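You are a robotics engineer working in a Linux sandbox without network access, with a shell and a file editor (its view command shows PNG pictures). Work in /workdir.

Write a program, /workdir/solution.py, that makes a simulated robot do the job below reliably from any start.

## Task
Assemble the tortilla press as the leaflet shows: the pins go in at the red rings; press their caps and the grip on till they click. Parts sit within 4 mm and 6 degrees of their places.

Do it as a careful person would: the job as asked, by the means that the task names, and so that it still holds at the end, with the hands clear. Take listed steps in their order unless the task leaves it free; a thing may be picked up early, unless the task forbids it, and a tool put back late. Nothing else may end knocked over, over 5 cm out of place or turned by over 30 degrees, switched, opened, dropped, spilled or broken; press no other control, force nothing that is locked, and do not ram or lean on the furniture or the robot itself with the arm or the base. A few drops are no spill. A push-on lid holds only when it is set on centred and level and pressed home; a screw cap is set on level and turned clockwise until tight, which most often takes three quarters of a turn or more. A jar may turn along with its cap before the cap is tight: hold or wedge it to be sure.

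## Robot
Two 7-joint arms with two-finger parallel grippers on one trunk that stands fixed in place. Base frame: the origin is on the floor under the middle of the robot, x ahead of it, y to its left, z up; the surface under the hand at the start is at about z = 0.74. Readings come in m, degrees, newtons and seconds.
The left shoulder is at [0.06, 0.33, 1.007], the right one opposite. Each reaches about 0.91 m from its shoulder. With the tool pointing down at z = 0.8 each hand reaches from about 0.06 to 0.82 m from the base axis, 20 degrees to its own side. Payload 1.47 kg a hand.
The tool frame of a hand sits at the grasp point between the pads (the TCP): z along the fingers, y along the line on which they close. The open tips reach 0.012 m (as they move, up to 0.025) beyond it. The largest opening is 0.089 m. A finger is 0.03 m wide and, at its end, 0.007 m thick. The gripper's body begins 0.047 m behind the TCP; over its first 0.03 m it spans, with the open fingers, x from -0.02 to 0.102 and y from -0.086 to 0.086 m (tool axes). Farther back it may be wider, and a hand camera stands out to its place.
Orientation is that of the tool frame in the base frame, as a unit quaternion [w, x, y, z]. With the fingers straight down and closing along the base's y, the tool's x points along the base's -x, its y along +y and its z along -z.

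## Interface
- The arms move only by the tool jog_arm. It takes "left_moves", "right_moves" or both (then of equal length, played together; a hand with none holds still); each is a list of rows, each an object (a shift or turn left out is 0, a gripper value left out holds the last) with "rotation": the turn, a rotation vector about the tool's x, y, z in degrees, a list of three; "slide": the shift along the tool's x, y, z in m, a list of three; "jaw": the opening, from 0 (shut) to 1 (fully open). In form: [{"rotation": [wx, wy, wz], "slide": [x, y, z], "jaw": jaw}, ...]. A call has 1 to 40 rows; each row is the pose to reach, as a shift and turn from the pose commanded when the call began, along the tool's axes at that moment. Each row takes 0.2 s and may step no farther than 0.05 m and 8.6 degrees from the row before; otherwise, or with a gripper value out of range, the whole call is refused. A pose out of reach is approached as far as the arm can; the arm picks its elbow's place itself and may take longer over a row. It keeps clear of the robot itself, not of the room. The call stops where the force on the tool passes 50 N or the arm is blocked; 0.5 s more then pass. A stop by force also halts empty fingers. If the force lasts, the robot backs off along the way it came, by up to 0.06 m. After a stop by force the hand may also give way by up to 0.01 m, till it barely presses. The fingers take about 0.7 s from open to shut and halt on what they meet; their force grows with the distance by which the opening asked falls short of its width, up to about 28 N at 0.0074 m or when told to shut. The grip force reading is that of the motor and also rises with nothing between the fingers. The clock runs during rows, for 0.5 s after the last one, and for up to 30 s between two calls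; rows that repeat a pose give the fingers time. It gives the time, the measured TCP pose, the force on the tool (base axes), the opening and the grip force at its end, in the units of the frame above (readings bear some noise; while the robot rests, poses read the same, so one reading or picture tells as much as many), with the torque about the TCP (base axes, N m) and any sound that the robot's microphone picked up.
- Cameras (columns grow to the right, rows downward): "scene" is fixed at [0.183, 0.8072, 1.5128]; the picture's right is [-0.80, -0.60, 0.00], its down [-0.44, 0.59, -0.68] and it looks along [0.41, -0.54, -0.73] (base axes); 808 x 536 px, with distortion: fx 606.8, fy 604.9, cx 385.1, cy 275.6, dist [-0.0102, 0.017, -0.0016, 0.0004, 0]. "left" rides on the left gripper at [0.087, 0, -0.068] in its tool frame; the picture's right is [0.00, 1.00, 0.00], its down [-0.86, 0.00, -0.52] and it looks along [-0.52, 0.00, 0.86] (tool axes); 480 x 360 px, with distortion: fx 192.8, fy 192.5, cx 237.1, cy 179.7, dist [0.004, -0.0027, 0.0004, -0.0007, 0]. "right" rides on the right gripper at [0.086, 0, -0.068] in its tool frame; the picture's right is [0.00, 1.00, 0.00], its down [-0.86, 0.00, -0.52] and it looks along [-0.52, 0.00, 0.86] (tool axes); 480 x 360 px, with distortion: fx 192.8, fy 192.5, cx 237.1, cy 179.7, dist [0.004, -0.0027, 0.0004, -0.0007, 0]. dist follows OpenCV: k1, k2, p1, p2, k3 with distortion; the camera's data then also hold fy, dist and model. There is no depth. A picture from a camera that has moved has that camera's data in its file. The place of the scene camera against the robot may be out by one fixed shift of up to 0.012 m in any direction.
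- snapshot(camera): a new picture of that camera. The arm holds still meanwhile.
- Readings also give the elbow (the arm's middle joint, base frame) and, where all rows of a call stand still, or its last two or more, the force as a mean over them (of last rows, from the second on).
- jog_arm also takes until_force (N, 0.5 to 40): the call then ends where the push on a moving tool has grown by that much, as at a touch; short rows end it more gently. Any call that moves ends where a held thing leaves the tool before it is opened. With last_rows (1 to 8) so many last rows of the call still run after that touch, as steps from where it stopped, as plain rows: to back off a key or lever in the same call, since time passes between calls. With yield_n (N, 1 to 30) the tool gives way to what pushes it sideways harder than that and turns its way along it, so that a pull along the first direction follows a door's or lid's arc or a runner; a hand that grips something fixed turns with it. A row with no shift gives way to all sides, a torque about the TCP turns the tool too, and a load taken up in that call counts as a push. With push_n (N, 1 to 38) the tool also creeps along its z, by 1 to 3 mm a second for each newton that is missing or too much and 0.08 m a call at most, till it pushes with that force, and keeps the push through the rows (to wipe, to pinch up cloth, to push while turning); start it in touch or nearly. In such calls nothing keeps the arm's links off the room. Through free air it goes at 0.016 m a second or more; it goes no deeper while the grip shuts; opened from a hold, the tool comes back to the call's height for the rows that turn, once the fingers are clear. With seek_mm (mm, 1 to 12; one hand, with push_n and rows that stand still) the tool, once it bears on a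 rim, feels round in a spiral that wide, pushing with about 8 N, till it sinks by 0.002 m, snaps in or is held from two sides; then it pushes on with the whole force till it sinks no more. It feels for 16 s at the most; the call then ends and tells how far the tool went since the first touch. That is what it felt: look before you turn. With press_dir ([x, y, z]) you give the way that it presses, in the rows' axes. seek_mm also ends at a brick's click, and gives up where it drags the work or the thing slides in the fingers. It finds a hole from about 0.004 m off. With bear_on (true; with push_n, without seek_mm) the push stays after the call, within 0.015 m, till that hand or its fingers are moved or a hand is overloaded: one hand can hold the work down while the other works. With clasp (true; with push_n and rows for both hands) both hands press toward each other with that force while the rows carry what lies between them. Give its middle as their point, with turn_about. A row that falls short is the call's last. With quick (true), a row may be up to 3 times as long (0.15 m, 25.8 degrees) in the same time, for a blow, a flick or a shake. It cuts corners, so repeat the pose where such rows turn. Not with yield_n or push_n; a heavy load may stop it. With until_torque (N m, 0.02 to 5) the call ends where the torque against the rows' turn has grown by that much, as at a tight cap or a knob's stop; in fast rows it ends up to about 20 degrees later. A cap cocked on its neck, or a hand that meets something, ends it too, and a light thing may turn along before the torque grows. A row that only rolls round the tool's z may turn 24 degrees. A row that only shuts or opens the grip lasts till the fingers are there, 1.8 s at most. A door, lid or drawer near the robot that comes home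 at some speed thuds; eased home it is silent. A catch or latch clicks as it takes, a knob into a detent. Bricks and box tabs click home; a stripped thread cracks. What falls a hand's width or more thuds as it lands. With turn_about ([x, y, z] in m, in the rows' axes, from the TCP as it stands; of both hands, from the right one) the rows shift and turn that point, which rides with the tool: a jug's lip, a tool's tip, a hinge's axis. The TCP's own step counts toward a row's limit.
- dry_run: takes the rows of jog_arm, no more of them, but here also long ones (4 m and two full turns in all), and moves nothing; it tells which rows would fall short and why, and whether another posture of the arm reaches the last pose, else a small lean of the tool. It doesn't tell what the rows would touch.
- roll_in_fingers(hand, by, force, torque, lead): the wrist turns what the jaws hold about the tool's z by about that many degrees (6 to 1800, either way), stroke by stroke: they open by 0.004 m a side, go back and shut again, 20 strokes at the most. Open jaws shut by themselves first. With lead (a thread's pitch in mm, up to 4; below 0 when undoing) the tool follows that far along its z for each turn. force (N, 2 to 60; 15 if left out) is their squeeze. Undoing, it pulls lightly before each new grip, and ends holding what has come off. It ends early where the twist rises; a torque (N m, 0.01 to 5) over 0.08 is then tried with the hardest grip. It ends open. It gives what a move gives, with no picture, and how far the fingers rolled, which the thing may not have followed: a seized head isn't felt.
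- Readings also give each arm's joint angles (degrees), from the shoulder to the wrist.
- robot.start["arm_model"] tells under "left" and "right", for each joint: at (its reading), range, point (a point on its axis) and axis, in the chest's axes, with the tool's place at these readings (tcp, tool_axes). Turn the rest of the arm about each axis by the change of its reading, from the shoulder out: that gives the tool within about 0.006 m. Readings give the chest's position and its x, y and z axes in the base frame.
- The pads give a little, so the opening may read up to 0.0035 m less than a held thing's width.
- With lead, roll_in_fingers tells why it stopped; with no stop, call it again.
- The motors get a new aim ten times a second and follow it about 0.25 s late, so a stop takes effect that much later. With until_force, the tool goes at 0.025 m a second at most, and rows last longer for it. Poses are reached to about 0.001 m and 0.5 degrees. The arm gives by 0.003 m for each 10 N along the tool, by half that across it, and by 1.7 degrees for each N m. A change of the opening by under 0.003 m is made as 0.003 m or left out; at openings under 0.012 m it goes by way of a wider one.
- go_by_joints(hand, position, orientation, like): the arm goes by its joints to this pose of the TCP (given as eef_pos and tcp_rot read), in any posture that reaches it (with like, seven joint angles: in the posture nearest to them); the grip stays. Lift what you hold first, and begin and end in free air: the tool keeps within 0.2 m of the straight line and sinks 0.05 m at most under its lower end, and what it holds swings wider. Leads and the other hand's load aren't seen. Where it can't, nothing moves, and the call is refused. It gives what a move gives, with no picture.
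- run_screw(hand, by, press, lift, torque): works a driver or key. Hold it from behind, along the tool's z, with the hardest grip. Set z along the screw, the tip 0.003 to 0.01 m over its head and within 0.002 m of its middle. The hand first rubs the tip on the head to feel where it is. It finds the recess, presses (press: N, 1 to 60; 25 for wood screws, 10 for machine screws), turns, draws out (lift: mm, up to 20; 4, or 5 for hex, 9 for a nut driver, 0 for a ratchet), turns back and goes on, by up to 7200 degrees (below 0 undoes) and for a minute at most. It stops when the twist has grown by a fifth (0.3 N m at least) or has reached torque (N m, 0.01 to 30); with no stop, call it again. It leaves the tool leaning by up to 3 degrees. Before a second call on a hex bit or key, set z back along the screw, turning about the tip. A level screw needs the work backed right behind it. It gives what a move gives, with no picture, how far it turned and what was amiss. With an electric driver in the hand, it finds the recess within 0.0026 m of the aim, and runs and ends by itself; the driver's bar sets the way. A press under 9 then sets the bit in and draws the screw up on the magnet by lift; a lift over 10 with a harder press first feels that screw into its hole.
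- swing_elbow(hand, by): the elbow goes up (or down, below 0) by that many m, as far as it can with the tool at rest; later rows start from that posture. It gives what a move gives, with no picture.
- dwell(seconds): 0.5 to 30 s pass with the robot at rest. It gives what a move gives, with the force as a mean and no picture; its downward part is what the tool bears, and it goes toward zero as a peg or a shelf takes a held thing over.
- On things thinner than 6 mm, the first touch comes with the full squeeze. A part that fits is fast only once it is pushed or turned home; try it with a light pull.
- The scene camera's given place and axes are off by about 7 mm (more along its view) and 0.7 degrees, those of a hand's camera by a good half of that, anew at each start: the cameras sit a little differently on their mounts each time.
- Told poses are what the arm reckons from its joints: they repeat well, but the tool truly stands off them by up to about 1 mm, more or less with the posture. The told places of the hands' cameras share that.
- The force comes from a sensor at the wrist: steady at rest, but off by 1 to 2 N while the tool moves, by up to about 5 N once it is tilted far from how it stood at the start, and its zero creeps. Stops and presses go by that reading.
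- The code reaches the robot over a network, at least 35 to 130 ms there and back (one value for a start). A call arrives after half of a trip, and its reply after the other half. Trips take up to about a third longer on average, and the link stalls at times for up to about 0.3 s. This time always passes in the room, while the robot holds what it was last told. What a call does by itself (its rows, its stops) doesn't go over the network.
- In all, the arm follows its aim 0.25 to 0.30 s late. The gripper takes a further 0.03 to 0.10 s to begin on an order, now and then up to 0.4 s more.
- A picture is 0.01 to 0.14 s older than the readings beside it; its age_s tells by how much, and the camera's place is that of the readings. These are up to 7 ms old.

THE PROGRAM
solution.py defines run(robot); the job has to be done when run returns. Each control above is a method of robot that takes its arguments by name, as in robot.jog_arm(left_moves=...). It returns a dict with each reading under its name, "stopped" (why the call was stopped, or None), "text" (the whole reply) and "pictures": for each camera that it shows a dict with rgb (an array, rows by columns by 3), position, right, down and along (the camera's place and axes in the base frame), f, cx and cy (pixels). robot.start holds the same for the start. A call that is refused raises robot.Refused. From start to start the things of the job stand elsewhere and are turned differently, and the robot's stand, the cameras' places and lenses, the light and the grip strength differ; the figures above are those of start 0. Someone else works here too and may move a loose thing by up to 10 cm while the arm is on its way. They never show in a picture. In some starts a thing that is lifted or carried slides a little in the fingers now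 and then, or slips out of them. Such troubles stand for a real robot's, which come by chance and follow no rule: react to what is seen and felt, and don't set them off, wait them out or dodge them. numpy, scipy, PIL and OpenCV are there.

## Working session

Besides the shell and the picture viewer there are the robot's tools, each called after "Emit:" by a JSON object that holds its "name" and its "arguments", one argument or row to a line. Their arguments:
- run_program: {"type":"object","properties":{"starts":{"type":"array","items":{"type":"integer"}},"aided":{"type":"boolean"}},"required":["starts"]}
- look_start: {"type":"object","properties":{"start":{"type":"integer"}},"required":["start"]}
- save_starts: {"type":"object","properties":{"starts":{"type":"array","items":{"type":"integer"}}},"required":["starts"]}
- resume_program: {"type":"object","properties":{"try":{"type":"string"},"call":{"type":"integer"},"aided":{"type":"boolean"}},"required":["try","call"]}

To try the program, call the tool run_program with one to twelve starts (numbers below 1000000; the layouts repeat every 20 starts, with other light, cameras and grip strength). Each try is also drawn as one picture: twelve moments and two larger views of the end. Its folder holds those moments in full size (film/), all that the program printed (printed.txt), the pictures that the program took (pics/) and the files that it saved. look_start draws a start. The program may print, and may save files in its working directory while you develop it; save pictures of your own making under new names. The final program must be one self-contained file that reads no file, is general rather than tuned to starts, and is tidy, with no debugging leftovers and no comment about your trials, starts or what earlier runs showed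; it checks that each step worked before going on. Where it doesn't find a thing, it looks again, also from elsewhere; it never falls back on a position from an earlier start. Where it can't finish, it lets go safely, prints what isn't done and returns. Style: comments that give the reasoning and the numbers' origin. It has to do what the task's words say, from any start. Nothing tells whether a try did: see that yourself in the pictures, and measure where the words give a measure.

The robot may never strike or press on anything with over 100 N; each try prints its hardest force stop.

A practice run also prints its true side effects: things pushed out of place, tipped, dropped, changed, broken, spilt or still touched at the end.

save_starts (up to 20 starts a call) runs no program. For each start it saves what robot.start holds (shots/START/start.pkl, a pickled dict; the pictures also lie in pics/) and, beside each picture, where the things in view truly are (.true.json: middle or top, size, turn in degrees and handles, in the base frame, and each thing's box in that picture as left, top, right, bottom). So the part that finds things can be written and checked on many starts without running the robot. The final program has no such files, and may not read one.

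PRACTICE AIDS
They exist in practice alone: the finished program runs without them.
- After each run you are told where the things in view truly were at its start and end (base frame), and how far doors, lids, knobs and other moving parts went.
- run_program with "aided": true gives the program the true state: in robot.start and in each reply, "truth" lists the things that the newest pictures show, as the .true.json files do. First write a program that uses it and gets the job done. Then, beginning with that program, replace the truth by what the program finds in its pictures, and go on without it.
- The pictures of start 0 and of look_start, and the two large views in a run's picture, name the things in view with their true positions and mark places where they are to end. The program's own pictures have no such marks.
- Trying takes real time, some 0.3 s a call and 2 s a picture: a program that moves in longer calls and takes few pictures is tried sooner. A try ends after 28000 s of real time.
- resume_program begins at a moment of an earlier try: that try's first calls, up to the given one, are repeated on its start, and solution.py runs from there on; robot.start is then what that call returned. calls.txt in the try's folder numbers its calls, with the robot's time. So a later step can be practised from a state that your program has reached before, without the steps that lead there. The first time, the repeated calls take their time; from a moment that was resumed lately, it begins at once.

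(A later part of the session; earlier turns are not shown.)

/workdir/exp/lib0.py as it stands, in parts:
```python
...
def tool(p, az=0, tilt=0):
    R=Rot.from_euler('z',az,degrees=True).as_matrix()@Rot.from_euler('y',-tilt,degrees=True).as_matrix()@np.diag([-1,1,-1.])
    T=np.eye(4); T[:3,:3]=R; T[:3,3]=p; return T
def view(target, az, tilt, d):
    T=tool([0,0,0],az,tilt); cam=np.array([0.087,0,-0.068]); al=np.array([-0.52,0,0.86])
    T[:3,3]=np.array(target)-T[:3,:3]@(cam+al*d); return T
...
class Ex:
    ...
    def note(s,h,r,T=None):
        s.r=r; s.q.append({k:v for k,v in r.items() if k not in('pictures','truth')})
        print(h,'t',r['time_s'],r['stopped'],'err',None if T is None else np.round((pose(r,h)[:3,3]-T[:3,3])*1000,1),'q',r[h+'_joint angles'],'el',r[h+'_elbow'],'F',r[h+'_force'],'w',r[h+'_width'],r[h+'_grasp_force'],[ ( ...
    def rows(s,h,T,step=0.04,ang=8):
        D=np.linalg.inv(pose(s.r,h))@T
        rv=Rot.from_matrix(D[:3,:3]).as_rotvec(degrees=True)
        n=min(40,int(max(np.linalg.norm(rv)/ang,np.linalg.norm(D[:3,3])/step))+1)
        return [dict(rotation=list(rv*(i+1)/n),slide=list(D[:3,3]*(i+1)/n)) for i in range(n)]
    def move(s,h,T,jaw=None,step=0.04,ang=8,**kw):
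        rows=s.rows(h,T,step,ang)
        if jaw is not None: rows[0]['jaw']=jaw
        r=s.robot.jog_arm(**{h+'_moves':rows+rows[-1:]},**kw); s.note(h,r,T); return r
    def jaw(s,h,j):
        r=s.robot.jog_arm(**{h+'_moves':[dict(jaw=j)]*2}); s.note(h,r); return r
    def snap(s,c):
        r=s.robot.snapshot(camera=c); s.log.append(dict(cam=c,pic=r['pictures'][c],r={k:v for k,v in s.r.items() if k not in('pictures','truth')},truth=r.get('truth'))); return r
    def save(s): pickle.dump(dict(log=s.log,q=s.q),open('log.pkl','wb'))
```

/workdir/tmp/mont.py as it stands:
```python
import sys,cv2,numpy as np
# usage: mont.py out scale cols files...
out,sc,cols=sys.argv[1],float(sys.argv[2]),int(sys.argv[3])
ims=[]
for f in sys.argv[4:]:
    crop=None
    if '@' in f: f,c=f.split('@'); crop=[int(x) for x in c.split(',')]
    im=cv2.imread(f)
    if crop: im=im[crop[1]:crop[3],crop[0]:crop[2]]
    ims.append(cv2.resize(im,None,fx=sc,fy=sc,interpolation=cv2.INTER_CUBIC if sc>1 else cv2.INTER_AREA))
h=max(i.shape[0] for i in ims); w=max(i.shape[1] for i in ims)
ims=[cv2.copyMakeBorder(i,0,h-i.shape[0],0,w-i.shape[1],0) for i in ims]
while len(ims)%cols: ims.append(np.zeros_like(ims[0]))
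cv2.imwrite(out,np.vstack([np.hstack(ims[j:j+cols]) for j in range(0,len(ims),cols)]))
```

View /workdir/tmp/a.png

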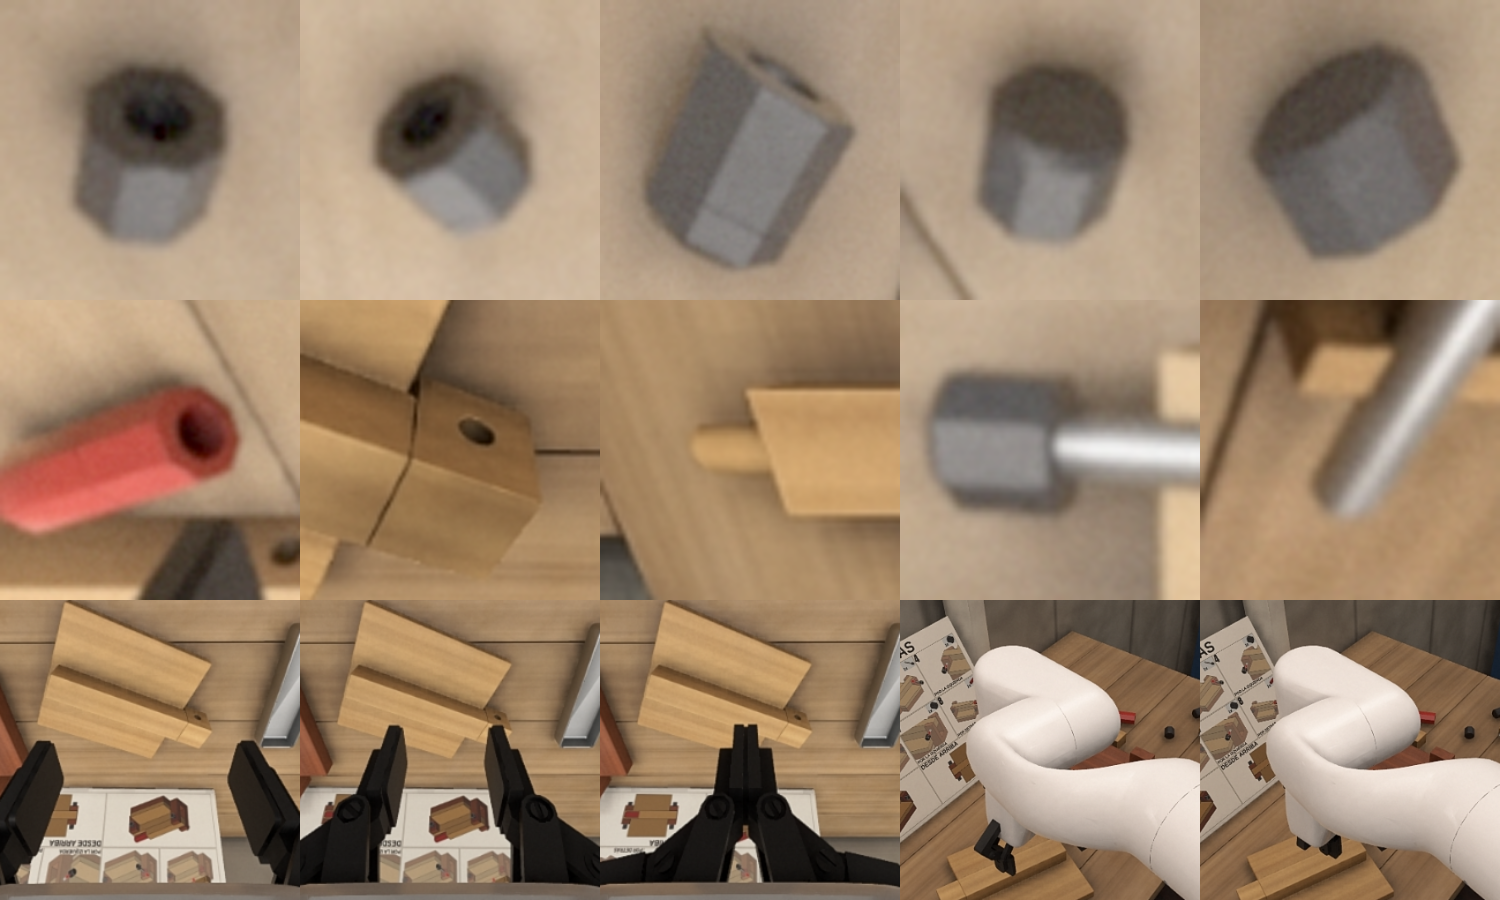

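```bash
cd /workdir; cat > exp/vis0.py <<'EOF'
import numpy as np, cv2, itertools
from scipy.spatial import ConvexHull
from scipy.spatial.transform import Rotation
MM=1e-3
def unit(v): v=np.asarray(v,float); return v/np.linalg.norm(v,axis=-1,keepdims=True)
def frame(place=(0,0,0), yaw=0., pitch=0., roll=0.):
    T=np.eye(4); T[:3,:3]=Rotation.from_euler('ZYX',[yaw,pitch,roll],degrees=True).as_matrix(); T[:3,3]=place; return T
def twist(x):
    T=np.eye(4); T[:3,:3]=Rotation.from_rotvec(x[3:]).as_matrix(); T[:3,3]=x[:3]; return T
def untwist(T): return np.r_[T[:3,3],Rotation.from_matrix(T[:3,:3]).as_rotvec()]
def carry(T,p): return np.asarray(p)@T[:3,:3].T+T[:3,3]
inv=np.linalg.inv
def box(x,y,z): return np.array(list(itertools.product(x,y,z)),float)*MM
def rod(stations,sides=24,axis=0,at=(0,0,0)):
    a=(np.arange(sides)+.5)*2*np.pi/sides
    pts=np.vstack([np.c_[np.full(sides,s),np.c_[np.cos(a),np.sin(a)]*d/2/np.cos(np.pi/sides)] for s,d in stations])
    return (np.roll(pts,axis,axis=1)+at)*MM
class Shape:
    def __init__(s,solids,circles=(),step=0.004,counts=None):
        s.planes=[]; rows=[]; s.counts=[]
        for k,v in enumerate(solids):
            h=ConvexHull(v); s.planes.append(np.unique(h.equations.round(6),axis=0))
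            E={}
            for i,tri in enumerate(h.simplices):
                for j in range(3):
                    n1,n2=h.equations[i,:3],h.equations[h.neighbors[i,j],:3]
                    if n1@n2<0.9995: E[tuple(sorted(np.delete(tri,j)))]=(n1,n2)
            for (a,b),(n1,n2) in sorted(E.items()):
                L=np.linalg.norm(v[b]-v[a]); n=max(1,int(L/step)) if counts is None else counts[len(s.counts)]; s.counts.append(n)
                for t in (np.arange(n)+.5)/n: rows.append(np.r_[v[a]+t*(v[b]-v[a]),(v[b]-v[a])/L,n1,n2,n1@n2<0.85,L/n,k])
        for k,(c,n,d) in enumerate(circles):
            n=np.array(n,float); u=np.array([0,0,1.]); w=np.cross(n,u)
            for a in np.arange(16)*np.pi/8:
                rows.append(np.r_[(np.array(c)+d/2*(u*np.cos(a)+w*np.sin(a)))*MM,w*np.cos(a)-u*np.sin(a),n,n,1,d*MM*np.pi/16,100+k])
        r=np.array(rows); s.p,s.t,s.n1,s.n2,s.crease,s.len,s.id=r[:,:3],r[:,3:6],r[:,6:9],r[:,9:12],r[:,12]>0,r[:,13],r[:,14]
    def hides(s,eye,p,grow=0.):
        out=np.zeros(len(p),bool); d=eye-p
        for pl in s.planes:
            h=p@pl[:,:3].T+pl[:,3]-grow; v=d@pl[:,:3].T
            with np.errstate(divide='ignore',invalid='ignore'): t=-h/v
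            out|=np.maximum(np.where(v<0,t,-1).max(1),0)<np.minimum(np.where(v>0,t,9).min(1),1)
        return out
class View:
    def __init__(s,pic,cam,mount,tool=None,width=None):
        s.cam=cam; s.mount=mount; s.rgb=pic['rgb']; s.img=cv2.GaussianBlur(pic['rgb'].astype(np.float32),(0,0),0.6)
        s.told=np.eye(4); s.told[:3,:3]=Rotation.from_matrix(np.c_[pic['right'],pic['down'],pic['along']]).as_matrix(); s.told[:3,3]=pic['position']
        s.f=np.array([pic['f'],pic['fy']]); s.c=np.array([pic['cx'],pic['cy']]); s.dist=np.array(pic['dist']); s.shift=np.zeros(3); s.width=width; s.tool=tool
        s.dark=cv2.dilate((s.img.max(2)<62).astype(np.uint8),np.ones((7,7),np.uint8)); s.dark[:190]=0; s.dark[340:]=1
    @property
    def pose(s):
        T=s.told@s.mount[s.cam]; T[:3,3]+=s.shift; return T
    def pix(s,P):
        q=carry(inv(s.pose),P); z=np.maximum(q[...,2],1e-3); x=np.clip(q[...,0]/z,-2,2); y=np.clip(q[...,1]/z,-2,2); r=x*x+y*y; k1,k2,p1,p2,k3=s.dist
        k=1+r*(k1+r*(k2+r*k3))
        return np.stack([x*k+2*p1*x*y+p2*(r+2*x*x),y*k+p1*(r+2*y*y)+2*p2*x*y],-1)*s.f+s.c
def visible(view,shape,T,others,darkmask=True):
    eye=view.pose[:3,3]; e=carry(inv(T),eye); d=unit(e-shape.p)
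    a,b=(d*shape.n1).sum(1),(d*shape.n2).sum(1)
    ok=((a>0)!=(b>0))|(shape.crease&(np.minimum(a,b)>0.15))
    i=np.flatnonzero(ok); P=carry(T,shape.p[i]); u=view.pix(P); H,W=view.img.shape[:2]
    k=(u>4).all(1)&(u<[W-5,H-5]).all(1); i=i[k]; u=u[k]
    if darkmask: i=i[view.dark[u[:,1].astype(int),u[:,0].astype(int)]==0]
    lift=shape.p[i]+d[i]*0.0015
    k=~shape.hides(e,lift,-0.0001); i=i[k]; P=carry(T,lift[k])
    for sh,U in others:
        Ui=inv(U); k=~sh.hides(carry(Ui,eye),carry(Ui,P),0); i=i[k]; P=P[k]
    return i
def measure(view,P,t,reach):
    u=view.pix(P); tt=unit(view.pix(P+t*1e-4)-u); n=np.c_[-tt[:,1],tt[:,0]]
    s=np.arange(-reach-1.5,reach+1.51,0.5); prof=0
    for a in (-1.3,0,1.3):
        g=(u[:,None]+s[None,:,None]*n[:,None]+a*tt[:,None]).astype(np.float32)
        prof=prof+cv2.remap(view.img,g[...,0],g[...,1],cv2.INTER_CUBIC,borderMode=cv2.BORDER_REPLICATE)/3
    g=np.linalg.norm(prof[:,2:]-prof[:,:-2],axis=2); s=s[1:-1]
    peak=(g[:,1:-1]>=g[:,:-2])&(g[:,1:-1]>g[:,2:])
    sc=np.where(peak,np.minimum(g[:,1:-1],25+0.1*g[:,1:-1])*np.exp(-0.5*(s[1:-1]/(0.7*reach))**2),0)
    j=sc.argmax(1)+1; r=np.arange(len(u)); a,b,c=g[r,j-1],g[r,j],g[r,j+1]
    off=s[j]+0.25*(a-c)/np.minimum(a-2*b+c,-1e-6)
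    return u,n,np.where(sc.max(1)>0,off,0),np.where(sc.max(1)>0,b,0)
EOF
cat > exp/dims.py <<'EOF'
import sys,pickle; sys.path.insert(0,'exp')
from vis0 import *
def base(d):
    S=[box((-d['w'],d['w']),(-d['l'],d['l']),(0,d['h']))]; C=[]
    for sg,top,hz,n in((1,d['ts'],d['hs'],'s'),(-1,d['tt'],d['ht'],'t')):
        y=(sg*d['y0'+n],sg*d['y1'+n])
        for k in(1,-1):
            S.append(box((k*d['xi'],k*d['xo']),y,(0,top)))
            C+=[((k*d['xo'],sg*d['hy'+n],hz),(k,0,0),d['hd']),((k*d['xi'],sg*d['hy'+n],hz),(-k,0,0),d['hd'])]
        S.append(box((-d['xi'],d['xi']),y,(0,d['c'+n])))
        C.append(((d['xo'],sg*d['hy'+n],hz),(1,0,0),d['ring']))
    return S,C
def lid(d):
    return [box((-d['w'],d['w']),(-d['l'],d['l']),(0,d['h'])),box((-d['r'],d['r']),(d['r0'],d['l']),(d['h'],d['top'])),box((-d['r'],d['r']),(d['t0'],d['t1']),(d['tz'],d['top']))],[((k*d['r'],d['hy'],d['hz']),(k,0,0),d['hd']) for k in(1,-1)]
def lever(d):
    return [box((-d['w'],d['w']),(-d['l'],d['l']),(0,d['h'])),rod([(d['l'],d['pd']),(d['pc'],d['pd']),(d['pl'],d['pt'])],axis=1,at=(0,0,d['pz']))],[((k*d['w'],d['hy'],d['hz']),(k,0,0),d['hd']) for k in(1,-1)]
def pin(d): return [rod([(-d['l'],d['d']),(d['l'],d['d'])],8),rod([(d['l'],d['sd']),(d['sc'],d['sd']),(d['sl'],d['st'])])],[]
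def cap(d): return [rod([(-d['l'],d['d']),(d['l'],d['d'])],8)],[((d['l'],0,0),(1,0,0),d['hd'])]
D=dict(base=dict(w=95,l=95,h=24,ts=72,tt=111,hs=50,ht=88,y0s=97,y1s=137,y0t=97,y1t=137,xi=20,xo=42,hys=117,hyt=117,hd=11,cs=24,ct=24,ring=30),
 lid=dict(w=95,l=95,h=19,r=18,r0=-85,top=47,t0=96,t1=135,tz=4,hy=117,hz=26,hd=11),
 lever=dict(w=18,l=100,h=28,pd=13,pc=118,pl=123,pt=9,pz=14,hy=-82,hz=14,hd=11),
 pin=dict(l=8,d=21,sd=8,sc=103,sl=108,st=5),cap=dict(l=10,d=21,hd=11),grip=dict(l=35,d=25,hd=15))
F=dict(base=base,lid=lid,lever=lever,pin=pin,cap=cap,grip=cap)
def lidT(c,yaw): return frame((*c,0.74),yaw)@frame((0,-0.02,0))
items=[['base',frame((0.634,0.201,0.74),-89)],['lid',lidT((0.585,0.478),-24)],['lever',frame((0.732-0.0115,0.071,0.74),-90)],
 ['pin',frame((0.436,-0.091,0.76),86)@frame((-0.05,0,0))],['pin',frame((0.49,-0.095,0.76),86)@frame((-0.05,0,0))],
 ['cap',frame((0.556,-0.019,0.7505),39-90)],['cap',frame((0.538,-0.118,0.7505),-14-90)],['grip',frame((0.673,0.001,0.7525),-65-90)]]
L=pickle.load(open('runs/003_start0/log.pkl','rb'))['log']
mount={'left':np.eye(4),'right':np.eye(4)}
idx=[i for i in list(range(17))+list(range(27,43))]
views=[View(L[i]['pic'],L[i]['cam'],mount) for i in idx]
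keys=[(n,k) for n in D for k in D[n]]; D0={n:dict(D[n]) for n in D}
nI,nV=len(items),len(views); oM=6*nI; oV=oM+12; oD=oV+3*nV; N=oD+len(keys)
for it,reach in enumerate([9,7,5,4,3,3,2,2,1.5,1.5,1.5]):
    sh={n:Shape(*F[n](D[n]),step=0.004 if n in('base','lid','lever') else 0.0025) for n in D}
    dP={}
    for n,k in keys:
        d=dict(D[n]); d[k]+=0.01; s2=Shape(*F[n](d),counts=sh[n].counts); dP[n,k]=(s2.p-sh[n].p)/1e-5
    A=np.zeros((N,N)); b=np.zeros(N); res=[]
    for vi,v in enumerate(views):
        C=v.pose
        for ii,(n,T) in enumerate(items):
            i=visible(v,sh[n],T,[(sh[m],U) for j,(m,U) in enumerate(items) if j!=ii and m in('base','lid','lever')],n not in('cap',))
            if len(i)<6: continue
            P=carry(T,sh[n].p[i]); u,nn,off,st=measure(v,P,sh[n].t[i]@T[:3,:3].T,reach)
            g=np.stack([((v.pix(P+e*1e-5)-u)*nn).sum(1)/1e-5 for e in np.eye(3)],1)
            J=np.zeros((len(i),N)); gl=g@T[:3,:3]; J[:,6*ii:6*ii+3]=gl; J[:,6*ii+3:6*ii+6]=np.cross(sh[n].p[i],gl)
            gc=g@C[:3,:3]; o=oM+6*(v.cam=='right'); J[:,o:o+3]=-gc; J[:,o+3:o+6]=-np.cross(carry(inv(C),P),gc); J[:,oV+3*vi:oV+3*vi+3]=-g
            for j,(m,k) in enumerate(keys):
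                if m==n: J[:,oD+j]=(dP[m,k][i]*gl).sum(1)
            w=np.clip((st-3)/10,0,1)/(1+(off/(0.3*reach))**2)**2*np.minimum(1,sh[n].len[i]*v.f[0]/np.linalg.norm(P-C[:3,3],axis=1)/3)/0.4**2
            A+=J.T@(J*w[:,None]); b+=J.T@(w*off); res+=list(off[st>8])
    pr=np.zeros(N); x0=np.zeros(N)
    for ii,(n,T) in enumerate(items): pr[6*ii:6*ii+6]=1/np.array([.01,.01,1e-5 if n in('base','lid','lever') else .002,1e-5,1e-5 if n!='pin' else .02,.1])**2
    for k,c in enumerate(mount): pr[oM+6*k:oM+6*k+6]=1/np.array([.004]*3+[.007]*3)**2; x0[oM+6*k:oM+6*k+6]=untwist(mount[c])
    pr[oV:oD]=1/0.0005**2; x0[oV:oD]=np.concatenate([v.shift for v in views]); pr[oD:]=1/(0.003 if it>1 else 0.0001)**2
    x=np.linalg.solve(A+np.diag(pr),b-pr*x0)
    for ii in range(nI): items[ii][1]=items[ii][1]@twist(x[6*ii:6*ii+6])
    for k,c in enumerate(mount): mount[c]=mount[c]@twist(x[oM+6*k:oM+6*k+6])
    for vi,v in enumerate(views): v.shift+=x[oV+3*vi:oV+3*vi+3]
    for j,(m,k) in enumerate(keys): D[m][k]+=x[oD+j]*1000
    print(reach,len(res),np.median(np.abs(res)))
for n in D: print(n,{k:round(float(v),2) for k,v in D[n].items()})
for n,T in items: print(n,T[:3,3].round(4),Rotation.from_matrix(T[:3,:3]).as_euler('ZYX',degrees=True).round(2))
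for c in mount: x=untwist(mount[c]); print(c,(x[:3]*1000).round(2),np.degrees(x[3:]).round(2))
print((np.array([v.shift for v in views])*1000).round(1).tolist())
for vi,v in enumerate(views):
    im=cv2.resize(v.rgb[...,::-1],None,fx=4,fy=4,interpolation=cv2.INTER_CUBIC)
    for ii,(n,T) in enumerate(items):
        i=visible(v,sh[n],T,[(sh[m],U) for j,(m,U) in enumerate(items) if j!=ii and m in('base','lid','lever')],n!='cap')
        if len(i):
            for u in v.pix(carry(T,sh[n].p[i])): cv2.circle(im,tuple(((u+.5)*4-.5).round().astype(int)),1,(255,255,0),-1)
    cv2.imwrite(f'tmp/d3/o{idx[vi]}.png',im)
pickle.dump((mount,items,D),open('tmp/dims.pkl','wb'))
EOF
time python3 exp/dims.py; D=tmp/d3; python3 tmp/mont.py tmp/a.png 1 2 $D/o3.png@500,200,1450,900 $D/o16.png@200,300,1150,950 $D/o8.png@800,350,1750,950 $D/o40.png@600,350,1550,1000
```

```text
9 30589 1.6277902722358704
7 29781 0.7806009203195572
5 29326 0.47293525468558073
4 29103 0.3831348568201065
3 29091 0.3343092352151871
3 29200 0.311555951833725
2 28640 0.28054384142160416
2 28580 0.26824843138456345
1.5 28191 0.25033724308013916
1.5 28204 0.24238750338554382
1.5 28236 0.2377389743924141
base {'w': 94.33, 'l': 93.89, 'h': 28.37, 'ts': 73.95, 'tt': 110.54, 'hs': 54.27, 'ht': 90.99, 'y0s': 96.6, 'y1s': 136.6, 'y0t': 97.01, 'y1t': 136.81, 'xi': 19.67, 'xo': 41.23, 'hys': 115.96, 'hyt': 117.29, 'hd': 10.88, 'cs': 26.71, 'ct': 26.66, 'ring': 33.03}
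lid {'w': 94.22, 'l': 94.42, 'h': 16.35, 'r': 17.61, 'r0': -84.36, 'top': 45.5, 't0': 96.44, 't1': 135.07, 'tz': 4.78, 'hy': 116.16, 'hz': 23.48, 'hd': 10.9}
lever {'w': 17.89, 'l': 97.11, 'h': 27.17, 'pd': 10.72, 'pc': 118.13, 'pl': 124.7, 'pt': 6.98, 'pz': 15.99, 'hy': -81.03, 'hz': 23.19, 'hd': 8.57}
pin {'l': 8.05, 'd': 20.22, 'sd': 4.43, 'sc': 104.16, 'sl': 104.83, 'st': 3.69}
cap {'l': 8.95, 'd': 20.9, 'hd': 10.16}
grip {'l': 34.43, 'd': 24.93, 'hd': 16.22}
base [0.6341 0.2005 0.7402] [-89.2  -0.    0. ]
lid [0.5763 0.4589 0.7399] [-23.61  -0.     0.  ]
lever [0.7183 0.0701 0.74  ] [-90.02   0.     0.  ]
pin [ 0.4327 -0.1401  0.7614] [86.12 -0.97 -0.  ]
pin [ 0.4866 -0.1437  0.7613] [86.15 -0.88 -0.  ]
cap [ 0.5566 -0.0208  0.7505] [-59.65   0.    -0.  ]
cap [ 0.5381 -0.1195  0.7507] [-113.28   -0.     -0.  ]
grip [ 0.6729 -0.      0.7521] [-155.02    0.     -0.  ]
left [ 0.72 -2.81 -2.22] [-0.29  0.08 -0.13]
right [2.57 1.9  2.95] [-0.16 -0.04  0.02]
[[0.7, 0.0, 0.3], [0.9, -0.1, 0.5], [0.7, 0.1, 0.3], [0.6, -0.2, 0.4], [0.7, 0.2, 0.0], [0.2, 0.3, -0.1], [0.6, -0.1, 0.3], [0.8, 0.0, 0.1], [0.7, 0.1, 0.1], [0.7, 0.2, 0.1], [0.7, -0.3, -0.1], [0.1, -0.0, -0.2], [0.1, 0.3, -0.3], [0.2, 0.4, -0.3], [0.3, 0.3, -0.2], [-0.2, -0.2, -0.2], [-1.0, -0.1, -0.9], [0.8, 0.0, -0.3], [0.5, -0.1, -0.5], [-0.5, 0.2, -0.8], [-2.6, -0.9, 0.3], [0.0, 2.5, 3.1], [0.2, -0.9, -0.6], [-2.1, 0.5, 0.8], [0.1, -0.5, -0.9], [-0.1, -0.6, -1.2], [-0.4, 0.1, -0.8], [-0.7, 0.1, -0.7], [-0.8, -1.1, -1.1], [-0.4, -1.3, 0.4], [-0.4, 0.4, -0.0], [-0.7, 0.9, 0.3], [0.3, -0.2, -0.2]]
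real	0m19.582s
user	0m25.530s
sys	0m0.503s
```

View /workdir/tmp/a.png

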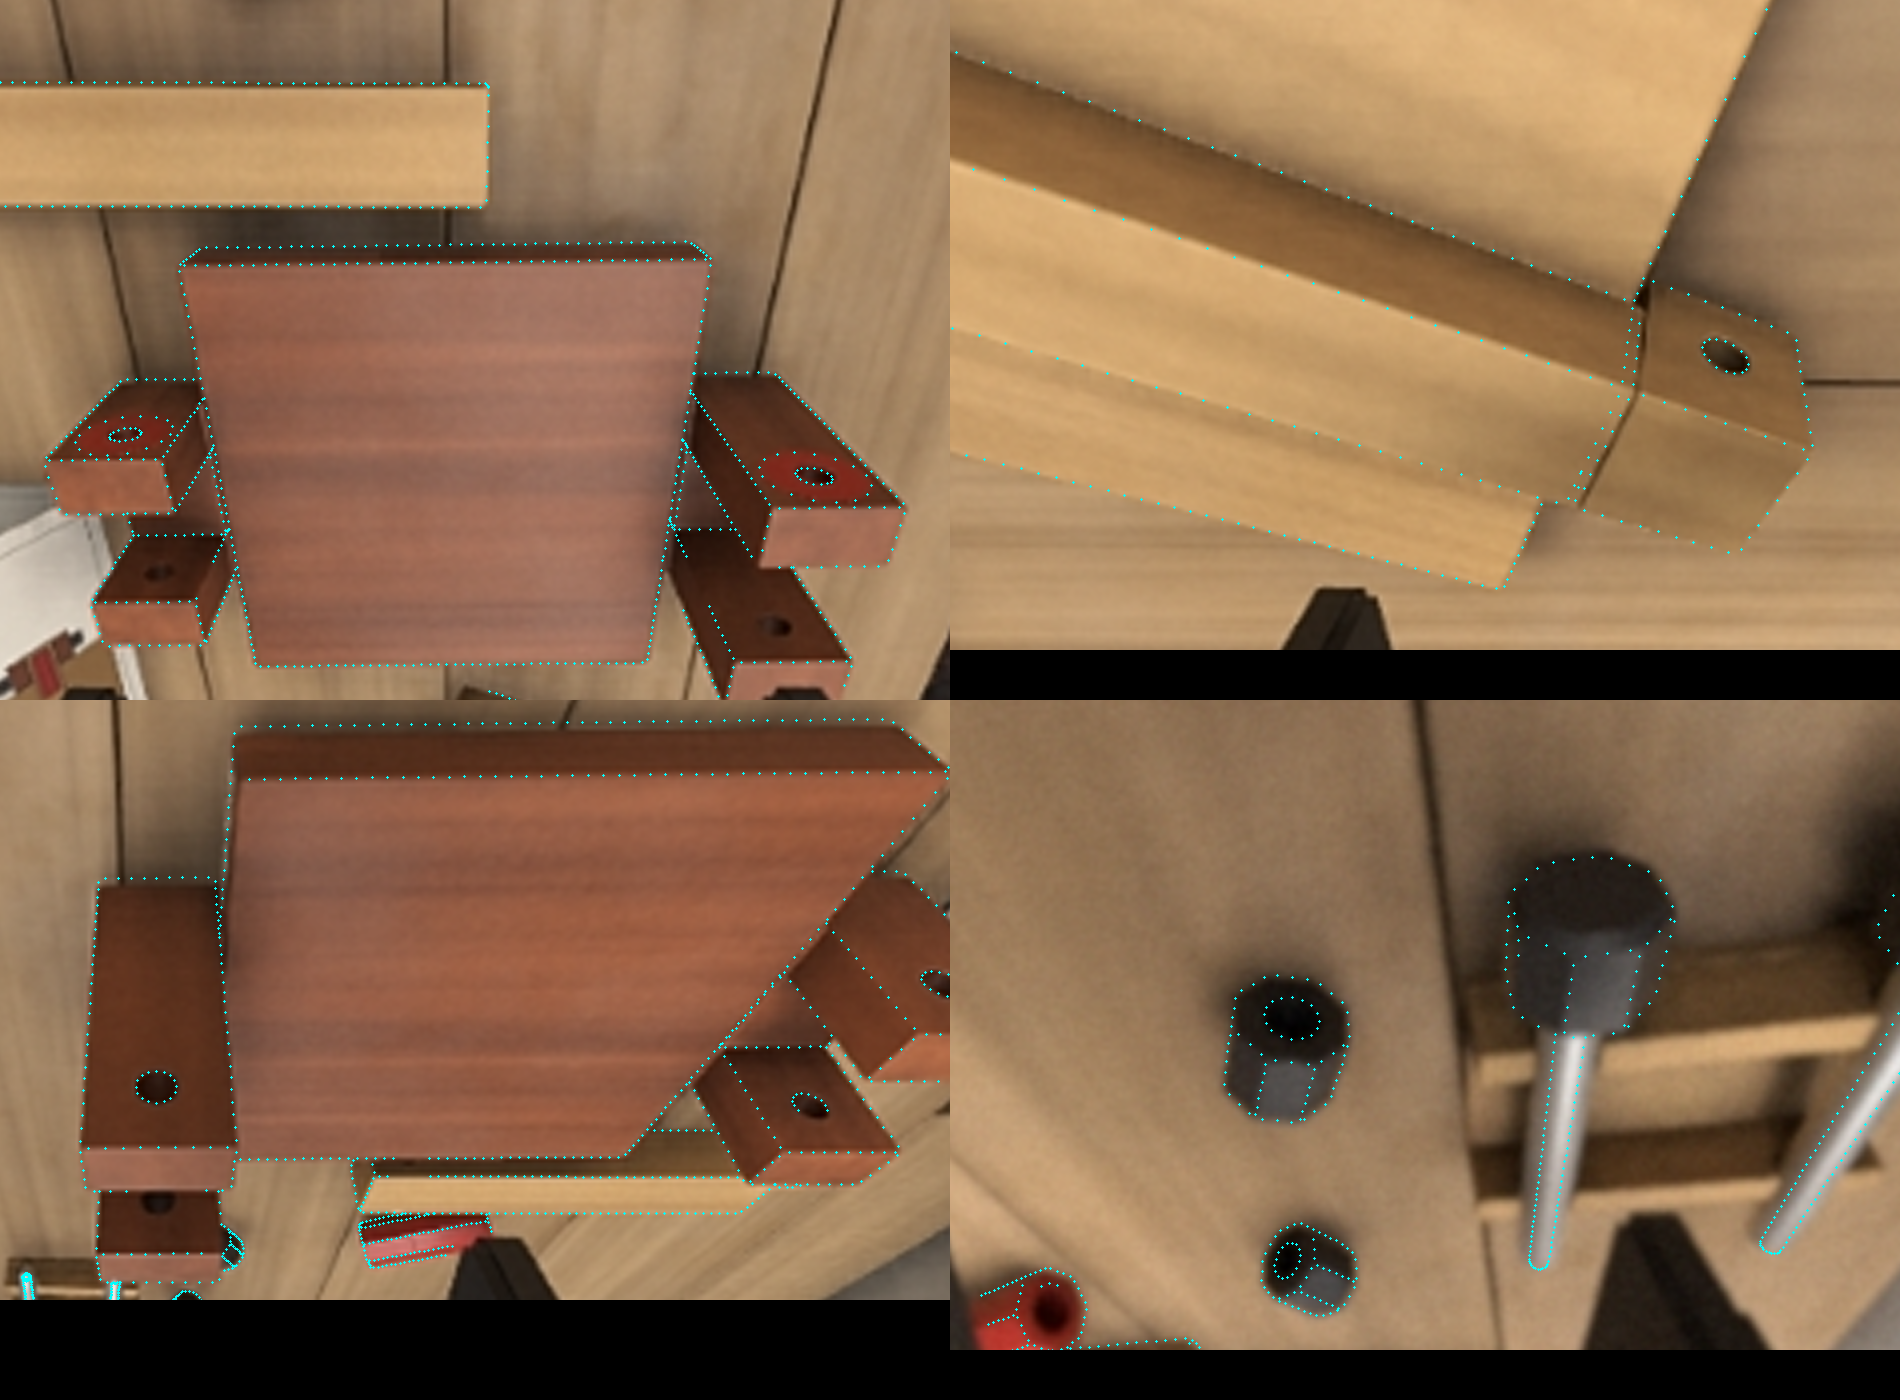

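```bash
cd /workdir; cat > exp/fing.py <<'EOF'
import sys,pickle; sys.path.insert(0,'exp')
from vis0 import *
mount,items,D=pickle.load(open('tmp/dims.pkl','rb'))
L=pickle.load(open('runs/003_start0/log.pkl','rb'))['log']
def tp(r,h):
    w,x,y,z=r[h+'_tcp_rot']; T=np.eye(4); T[:3,:3]=Rotation.from_quat([x,y,z,w]).as_matrix(); T[:3,3]=r[h+'_eef_pos']; return T
for h,idx in(('left',range(17)),('right',range(27,42))):
    X=np.array([untwist(inv(tp(L[i]['r'],h))@View(L[i]['pic'],h,mount).told) for i in idx]); print(h,X.mean(0).round(5),X.std(0).round(5))
def reach(w): return 0.012+np.sqrt(0.055**2-(w/2-0.009)**2)-0.04204
def fingers(w):
    z=reach(w)*1000; y=w*500; S=[]
    for k in(1,-1):
        S.append(np.vstack([box((-9,9),(k*y,k*(y+6.5)),(z,)),box((-16,16),(k*y,k*(y+6.5)),(z-7,z-41))]))
        S.append(box((-16,16),(k*(y+3),k*(y+23)),(z-42,z-62)))
    return S
ims=[]
for i in (17,21,23,25):
    v=View(L[i]['pic'],'left',mount); w=L[i]['r']['left_width']; T=tp(L[i]['r'],'left'); print(w)
    im=cv2.resize(((v.rgb[...,::-1]/255.)**.45*255).astype(np.uint8),None,fx=5,fy=5,interpolation=cv2.INTER_CUBIC)
    sh=Shape(fingers(w),step=0.002); k=visible(v,sh,T,[],False)
    for u in v.pix(carry(T,sh.p[k])): cv2.circle(im,tuple(((u+.5)*5-.5).round().astype(int)),2,(255,255,0),-1)
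    ims.append(im[1000:1800,1100:1950] if i!=17 else im[1000:1800,1450:2300])
cv2.imwrite('tmp/a.png',cv2.resize(np.vstack([np.hstack(ims[:2]),np.hstack(ims[2:])]),None,fx=.75,fy=.75,interpolation=cv2.INTER_AREA))
EOF
python3 exp/fing.py
```

```text
left [ 8.65700e-02 -1.00000e-04 -6.75500e-02 -4.25630e-01 -4.26080e-01
  1.52919e+00] [0.00036 0.00053 0.00032 0.00151 0.0012  0.00084]
right [ 8.65500e-02 -5.00000e-05 -6.81200e-02 -4.26170e-01 -4.26490e-01
  1.52881e+00] [0.00042 0.0004  0.00022 0.00114 0.00128 0.00126]
0.0889
0.0449
0.0218
0.0
```

View /workdir/tmp/a.png

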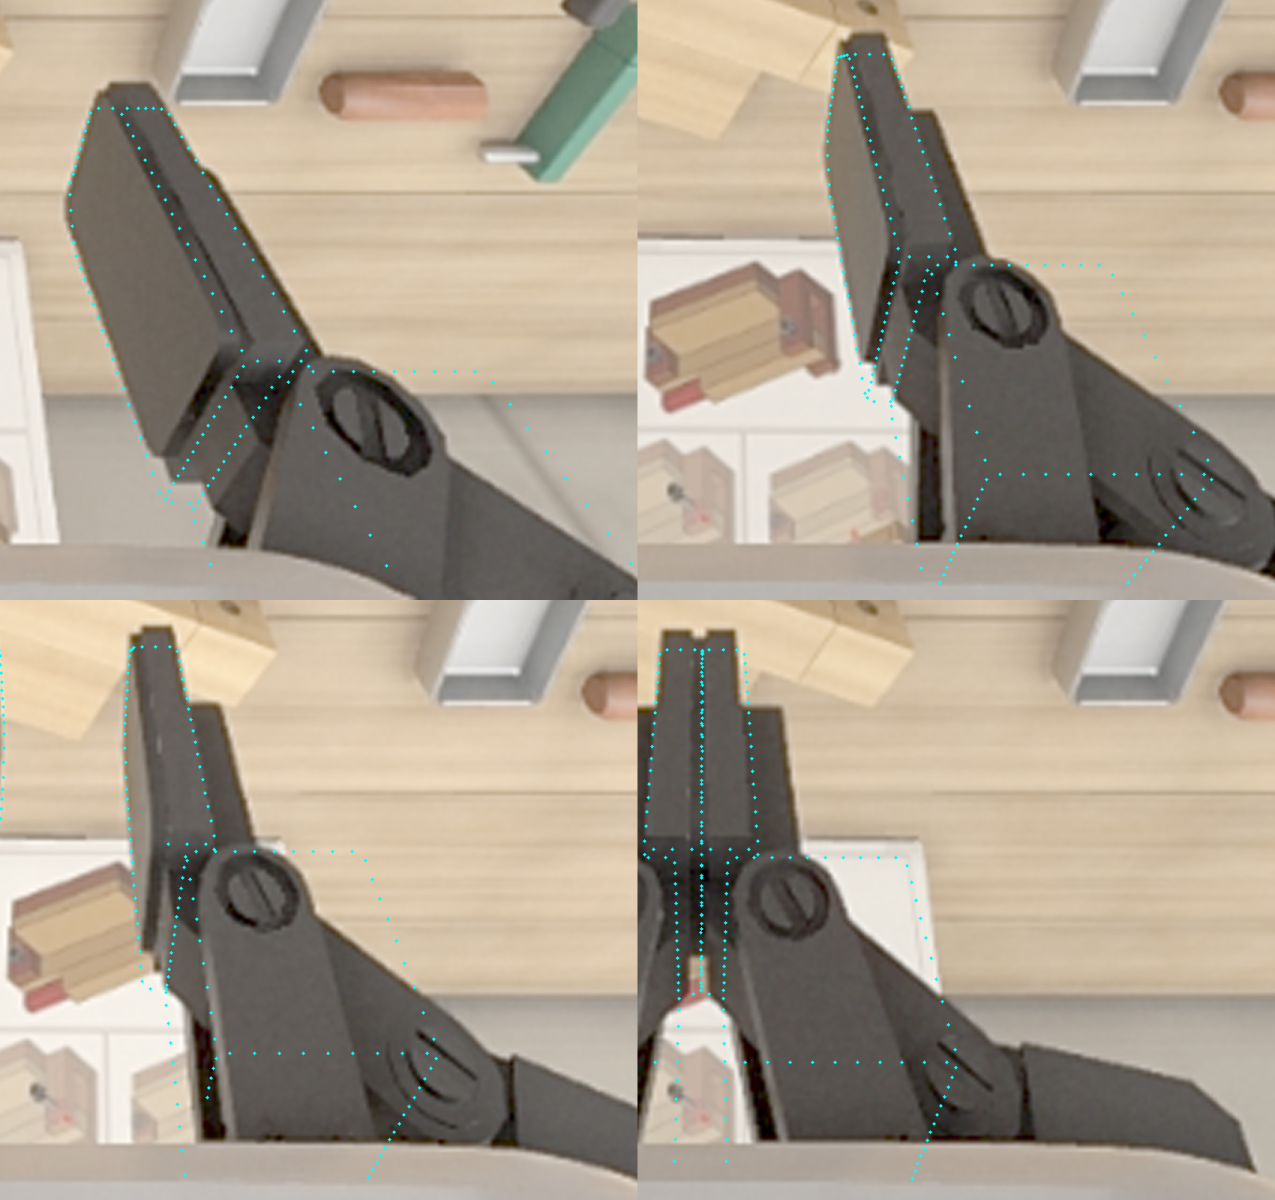

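```bash
cd /workdir; cat > exp/col.py <<'EOF'
import sys,pickle,json; sys.path.insert(0,'exp')
from vis0 import *
mount={c:np.eye(4) for c in('left','right','scene')}
for i in range(20):
    s=pickle.load(open(f'shots/{i}/start.pkl','rb')); out=f'{i:2d} '
    for c in('left','right'):
        g=s['pictures'][c]['rgb'].astype(np.float32).mean(2); r=g[215:300,90:165]
        gx=np.hypot(cv2.Sobel(r,-1,1,0,ksize=1),cv2.Sobel(r,-1,0,1,ksize=1))/2
        sharp=np.percentile(gx,99.3)/(np.percentile(r,90)-np.percentile(r,10))
        noise=np.median(np.abs(g-cv2.GaussianBlur(g,(0,0),1.5))[g>90])
        rgb=s['pictures'][c]['rgb'].reshape(-1,3).astype(float); k=(rgb[:,0]>120)&(rgb[:,0]>rgb[:,2]*1.3)
        out+=f'| {c} f {s["pictures"][c]["f"]} sharp {sharp:.2f} noise {noise:.1f} wood {np.median(rgb[k],0)} '
    print(out)
ims=[cv2.imread(f'shots/{i}/pics/000_{c}.png') for i,c in [(3,'left'),(6,'left'),(8,'left'),(11,'left'),(14,'left'),(18,'left'),(1,'right'),(5,'right'),(12,'right')]]
cv2.imwrite('tmp/a.png',np.vstack([np.hstack(ims[j:j+3]) for j in(0,3,6)]))
EOF
python3 exp/col.py
```

```text
 0 | left f 192.8 sharp 0.60 noise 1.5 wood [170. 138. 102.] | right f 192.8 sharp 0.32 noise 1.3 wood [176. 141. 106.] 
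 1 | left f 192.8 sharp 0.59 noise 1.8 wood [135. 109.  82.] | right f 192.8 sharp 0.46 noise 1.9 wood [188. 149. 113.] 
 2 | left f 192.8 sharp 0.44 noise 1.5 wood [155. 125.  94.] | right f 192.8 sharp 0.50 noise 2.1 wood [133. 106.  74.] 
 3 | left f 192.8 sharp 0.48 noise 2.1 wood [155. 124.  90.] | right f 192.8 sharp 0.39 noise 1.2 wood [166. 130.  95.] 
 4 | left f 192.8 sharp 0.33 noise 1.4 wood [141. 118.  91.] | right f 192.8 sharp 0.45 noise 1.8 wood [177. 139. 109.] 
 5 | left f 192.8 sharp 0.35 noise 1.2 wood [143. 114.  84.] | right f 192.8 sharp 0.49 noise 1.2 wood [164. 127.  94.] 
 6 | left f 192.8 sharp 0.45 noise 2.1 wood [147. 118.  87.] | right f 192.8 sharp 0.61 noise 2.1 wood [181. 145. 107.] 
 7 | left f 192.8 sharp 0.60 noise 1.7 wood [176. 144. 102.] | right f 192.8 sharp 0.49 noise 1.4 wood [175. 140. 104.] 
 8 | left f 192.8 sharp 0.46 noise 1.3 wood [154. 128.  96.] | right f 192.8 sharp 0.38 noise 1.2 wood [153. 125.  95.] 
 9 | left f 192.8 sharp 0.52 noise 1.5 wood [160. 129.  93.] | right f 192.8 sharp 0.50 noise 1.4 wood [192. 164. 122.] 
10 | left f 192.8 sharp 0.36 noise 1.8 wood [159. 130. 103.] | right f 192.8 sharp 0.48 noise 2.1 wood [185. 150. 121.] 
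11 | left f 192.8 sharp 0.36 noise 1.5 wood [147. 124.  94.] | right f 192.8 sharp 0.49 noise 1.6 wood [191. 157. 120.] 
12 | left f 192.8 sharp 0.37 noise 1.2 wood [144. 117.  87.] | right f 192.8 sharp 0.56 noise 1.9 wood [149. 126.  99.] 
13 | left f 192.8 sharp 0.45 noise 1.6 wood [174. 143. 107.] | right f 192.8 sharp 0.47 noise 1.7 wood [204. 165. 126.] 
14 | left f 192.8 sharp 0.34 noise 1.6 wood [156. 133. 100.] | right f 192.8 sharp 0.40 noise 1.1 wood [173. 139. 103.] 
15 | left f 192.8 sharp 0.58 noise 1.6 wood [162. 126.  94.] | right f 192.8 sharp 0.58 noise 1.8 wood [180. 151. 115.] 
16 | left f 192.8 sharp 0.38 noise 1.8 wood [159. 128.  99.] | right f 192.8 sharp 0.54 noise 1.8 wood [173. 143. 112.] 
17 | left f 192.8 sharp 0.48 noise 1.4 wood [151. 125.  94.] | right f 192.8 sharp 0.58 noise 1.5 wood [164. 137. 105.] 
18 | left f 192.8 sharp 0.67 noise 1.8 wood [183. 149. 113.] | right f 192.8 sharp 0.37 noise 1.3 wood [200. 159. 121.] 
19 | left f 192.8 sharp 0.44 noise 2.2 wood [161. 134. 105.] | right f 192.8 sharp 0.57 noise 1.5 wood [179. 154. 124.] 
```

View /workdir/tmp/a.png

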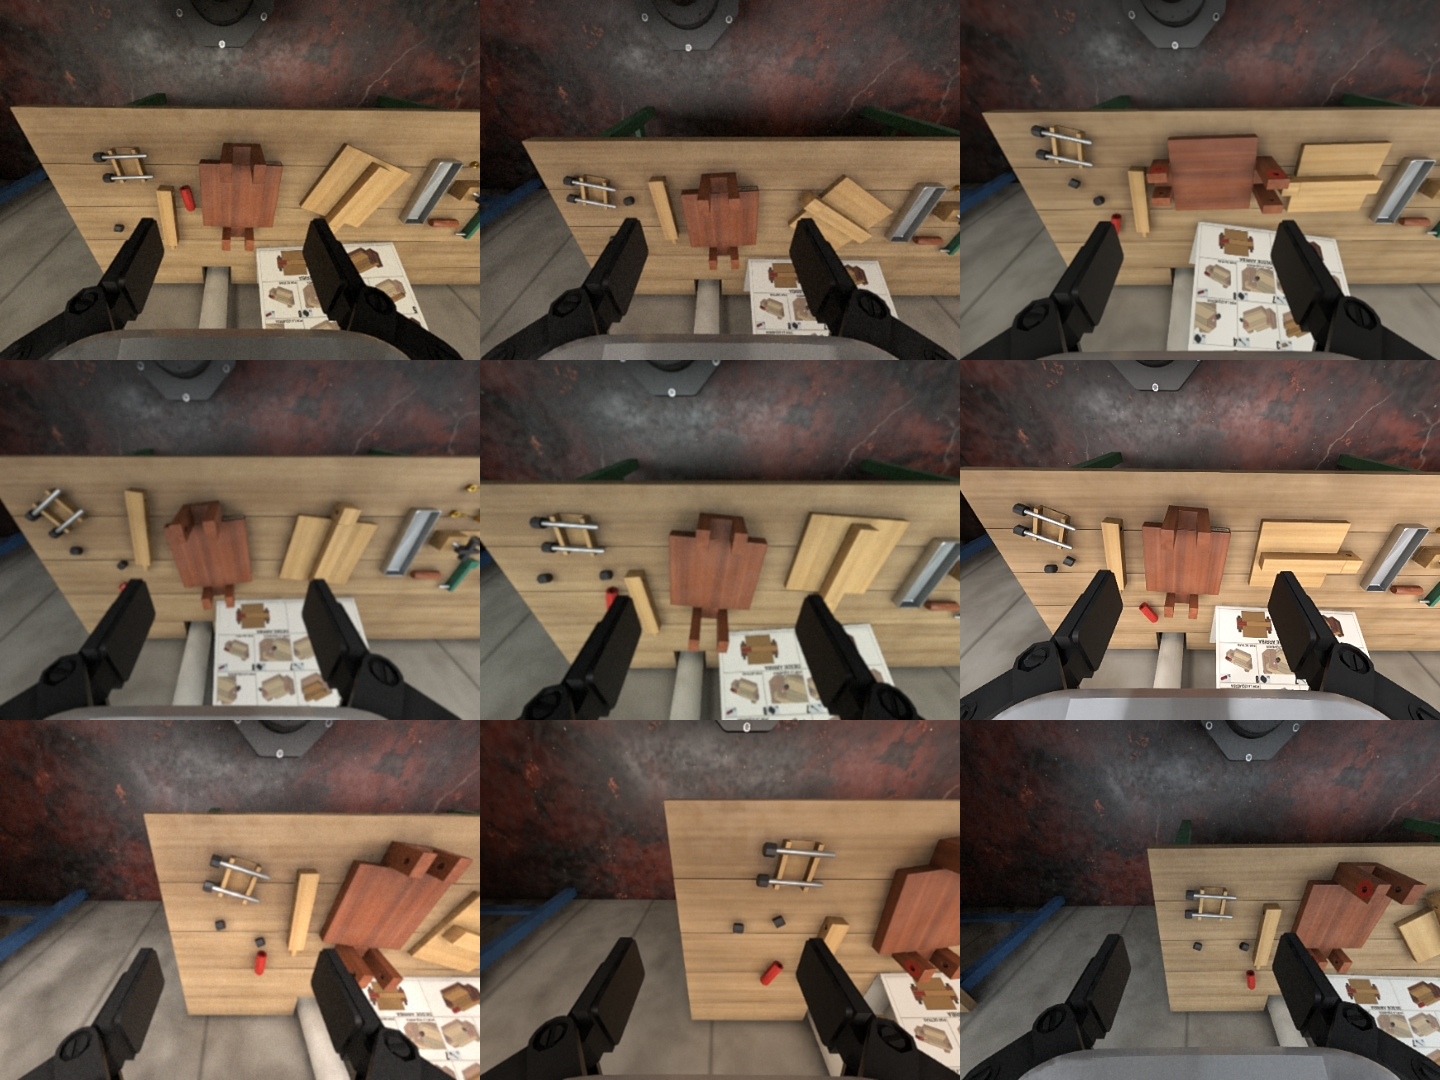

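```bash
cd /workdir; cat > exp/e2.py <<'EOF'
def run(robot):
    e=Ex(robot); h='right'
    def look(T):
        e.move(h,T); r=robot.dwell(seconds=0.5); print('   creep',np.round((pose(r,h)[:3,3]-pose(e.r,h)[:3,3])*1000,1)); e.r=r; e.snap(h)
    def held(p,az,tilt,depth=0.012):
        T=tool(p,az,tilt); T[:3,3]-=T[:3,2]*depth; return T
    try:
        e.move('left',tool([0.40,0.45,1.05],0,0))
        e.note(h,robot.swing_elbow(hand=h,by=0.2)); print(e.r['text'][-300:])
        C=np.array([0.583,-0.093,0.751]); C2=np.array([0.726,-0.171,0.751]); P=np.array([0.555,-0.175,0.76]); G=np.array([0.766,-0.111,0.752]); V=np.array([0.625,-0.001,0.754]); B=np.array([0.639,0.146,0.79])
        for az,tilt,d,tg in [(0,-25,.30,C),(-30,0,.16,P),(-10,10,.16,G),(-62,0,.145,C),(-104,10,.16,P),(-140,-25,.15,C),(-180,-31,.27,V),(-180,-31,.16,C2),(-180,-31,.16,G),(-180,-20,.16,P),(-242,0,.145,C),(-284,0,.16,P),(-270,10,.18,V+[-.06,0,0]),(-270,20,.24,B+[-.06,-.03,.02]),(-250,-10,.2,V+[.08,0,0])]:
            look(view(tg,az,tilt,d))
            if az==-180 and tilt==-31 and d>.2: e.note(h,robot.swing_elbow(hand=h,by=0.2))
        e.move(h,tool([0.55,-0.1,0.9],-250,0))
        r=robot.go_by_joints(hand=h,position=e.r['right_eef_pos'],orientation=e.r['right_tcp_rot'],like=[0,20,30,100,-10,70,100]); e.note(h,r)
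        e.note(h,robot.swing_elbow(hand=h,by=0.2))
        # cap in the hand
        e.move(h,tool([0.583,-0.093,0.85],118,0),jaw=0.45); look(tool([0.583,-0.093,0.80],118,0))
        look(tool([0.583,-0.093,0.768],118,0)); e.jaw(h,0); e.snap(h); look(tool([0.583,-0.093,0.81],118,0))
        e.move(h,tool([0.583,-0.093,0.7682],118,0),step=0.01); e.jaw(h,0.45); e.move(h,tool([0.583,-0.093,0.85],118,0))
        # pin in the hand
        u=np.array([np.cos(np.radians(76)),np.sin(np.radians(76)),0]); H=np.array([0.528,-0.168,0.7605])-0.05*u
        e.move(h,held(H-0.004*u+[0,0,.08],76,25)); look(held(H-0.004*u+[0,0,.04],76,25)); look(held(H-0.004*u,76,25)); e.jaw(h,0); e.snap(h)
        look(held(H+[0,0,.06],76,25)); look(held(np.array([0.53,-0.03,0.88]),94,25)); look(held(np.array([0.527,-0.012,0.831]),94,25))
        e.snap('scene'); print(e.r['text'])
        e.move(h,held(np.array([0.527,-0.012,0.831])+0.105*np.array([-0.07,0.9976,0]),94,25),step=0.005,until_force=8); print(e.r['text']); e.snap(h); e.snap('scene')
    finally: e.save()
EOF
cat exp/lib0.py exp/e2.py > solution.py
```

```text
(no output)
```

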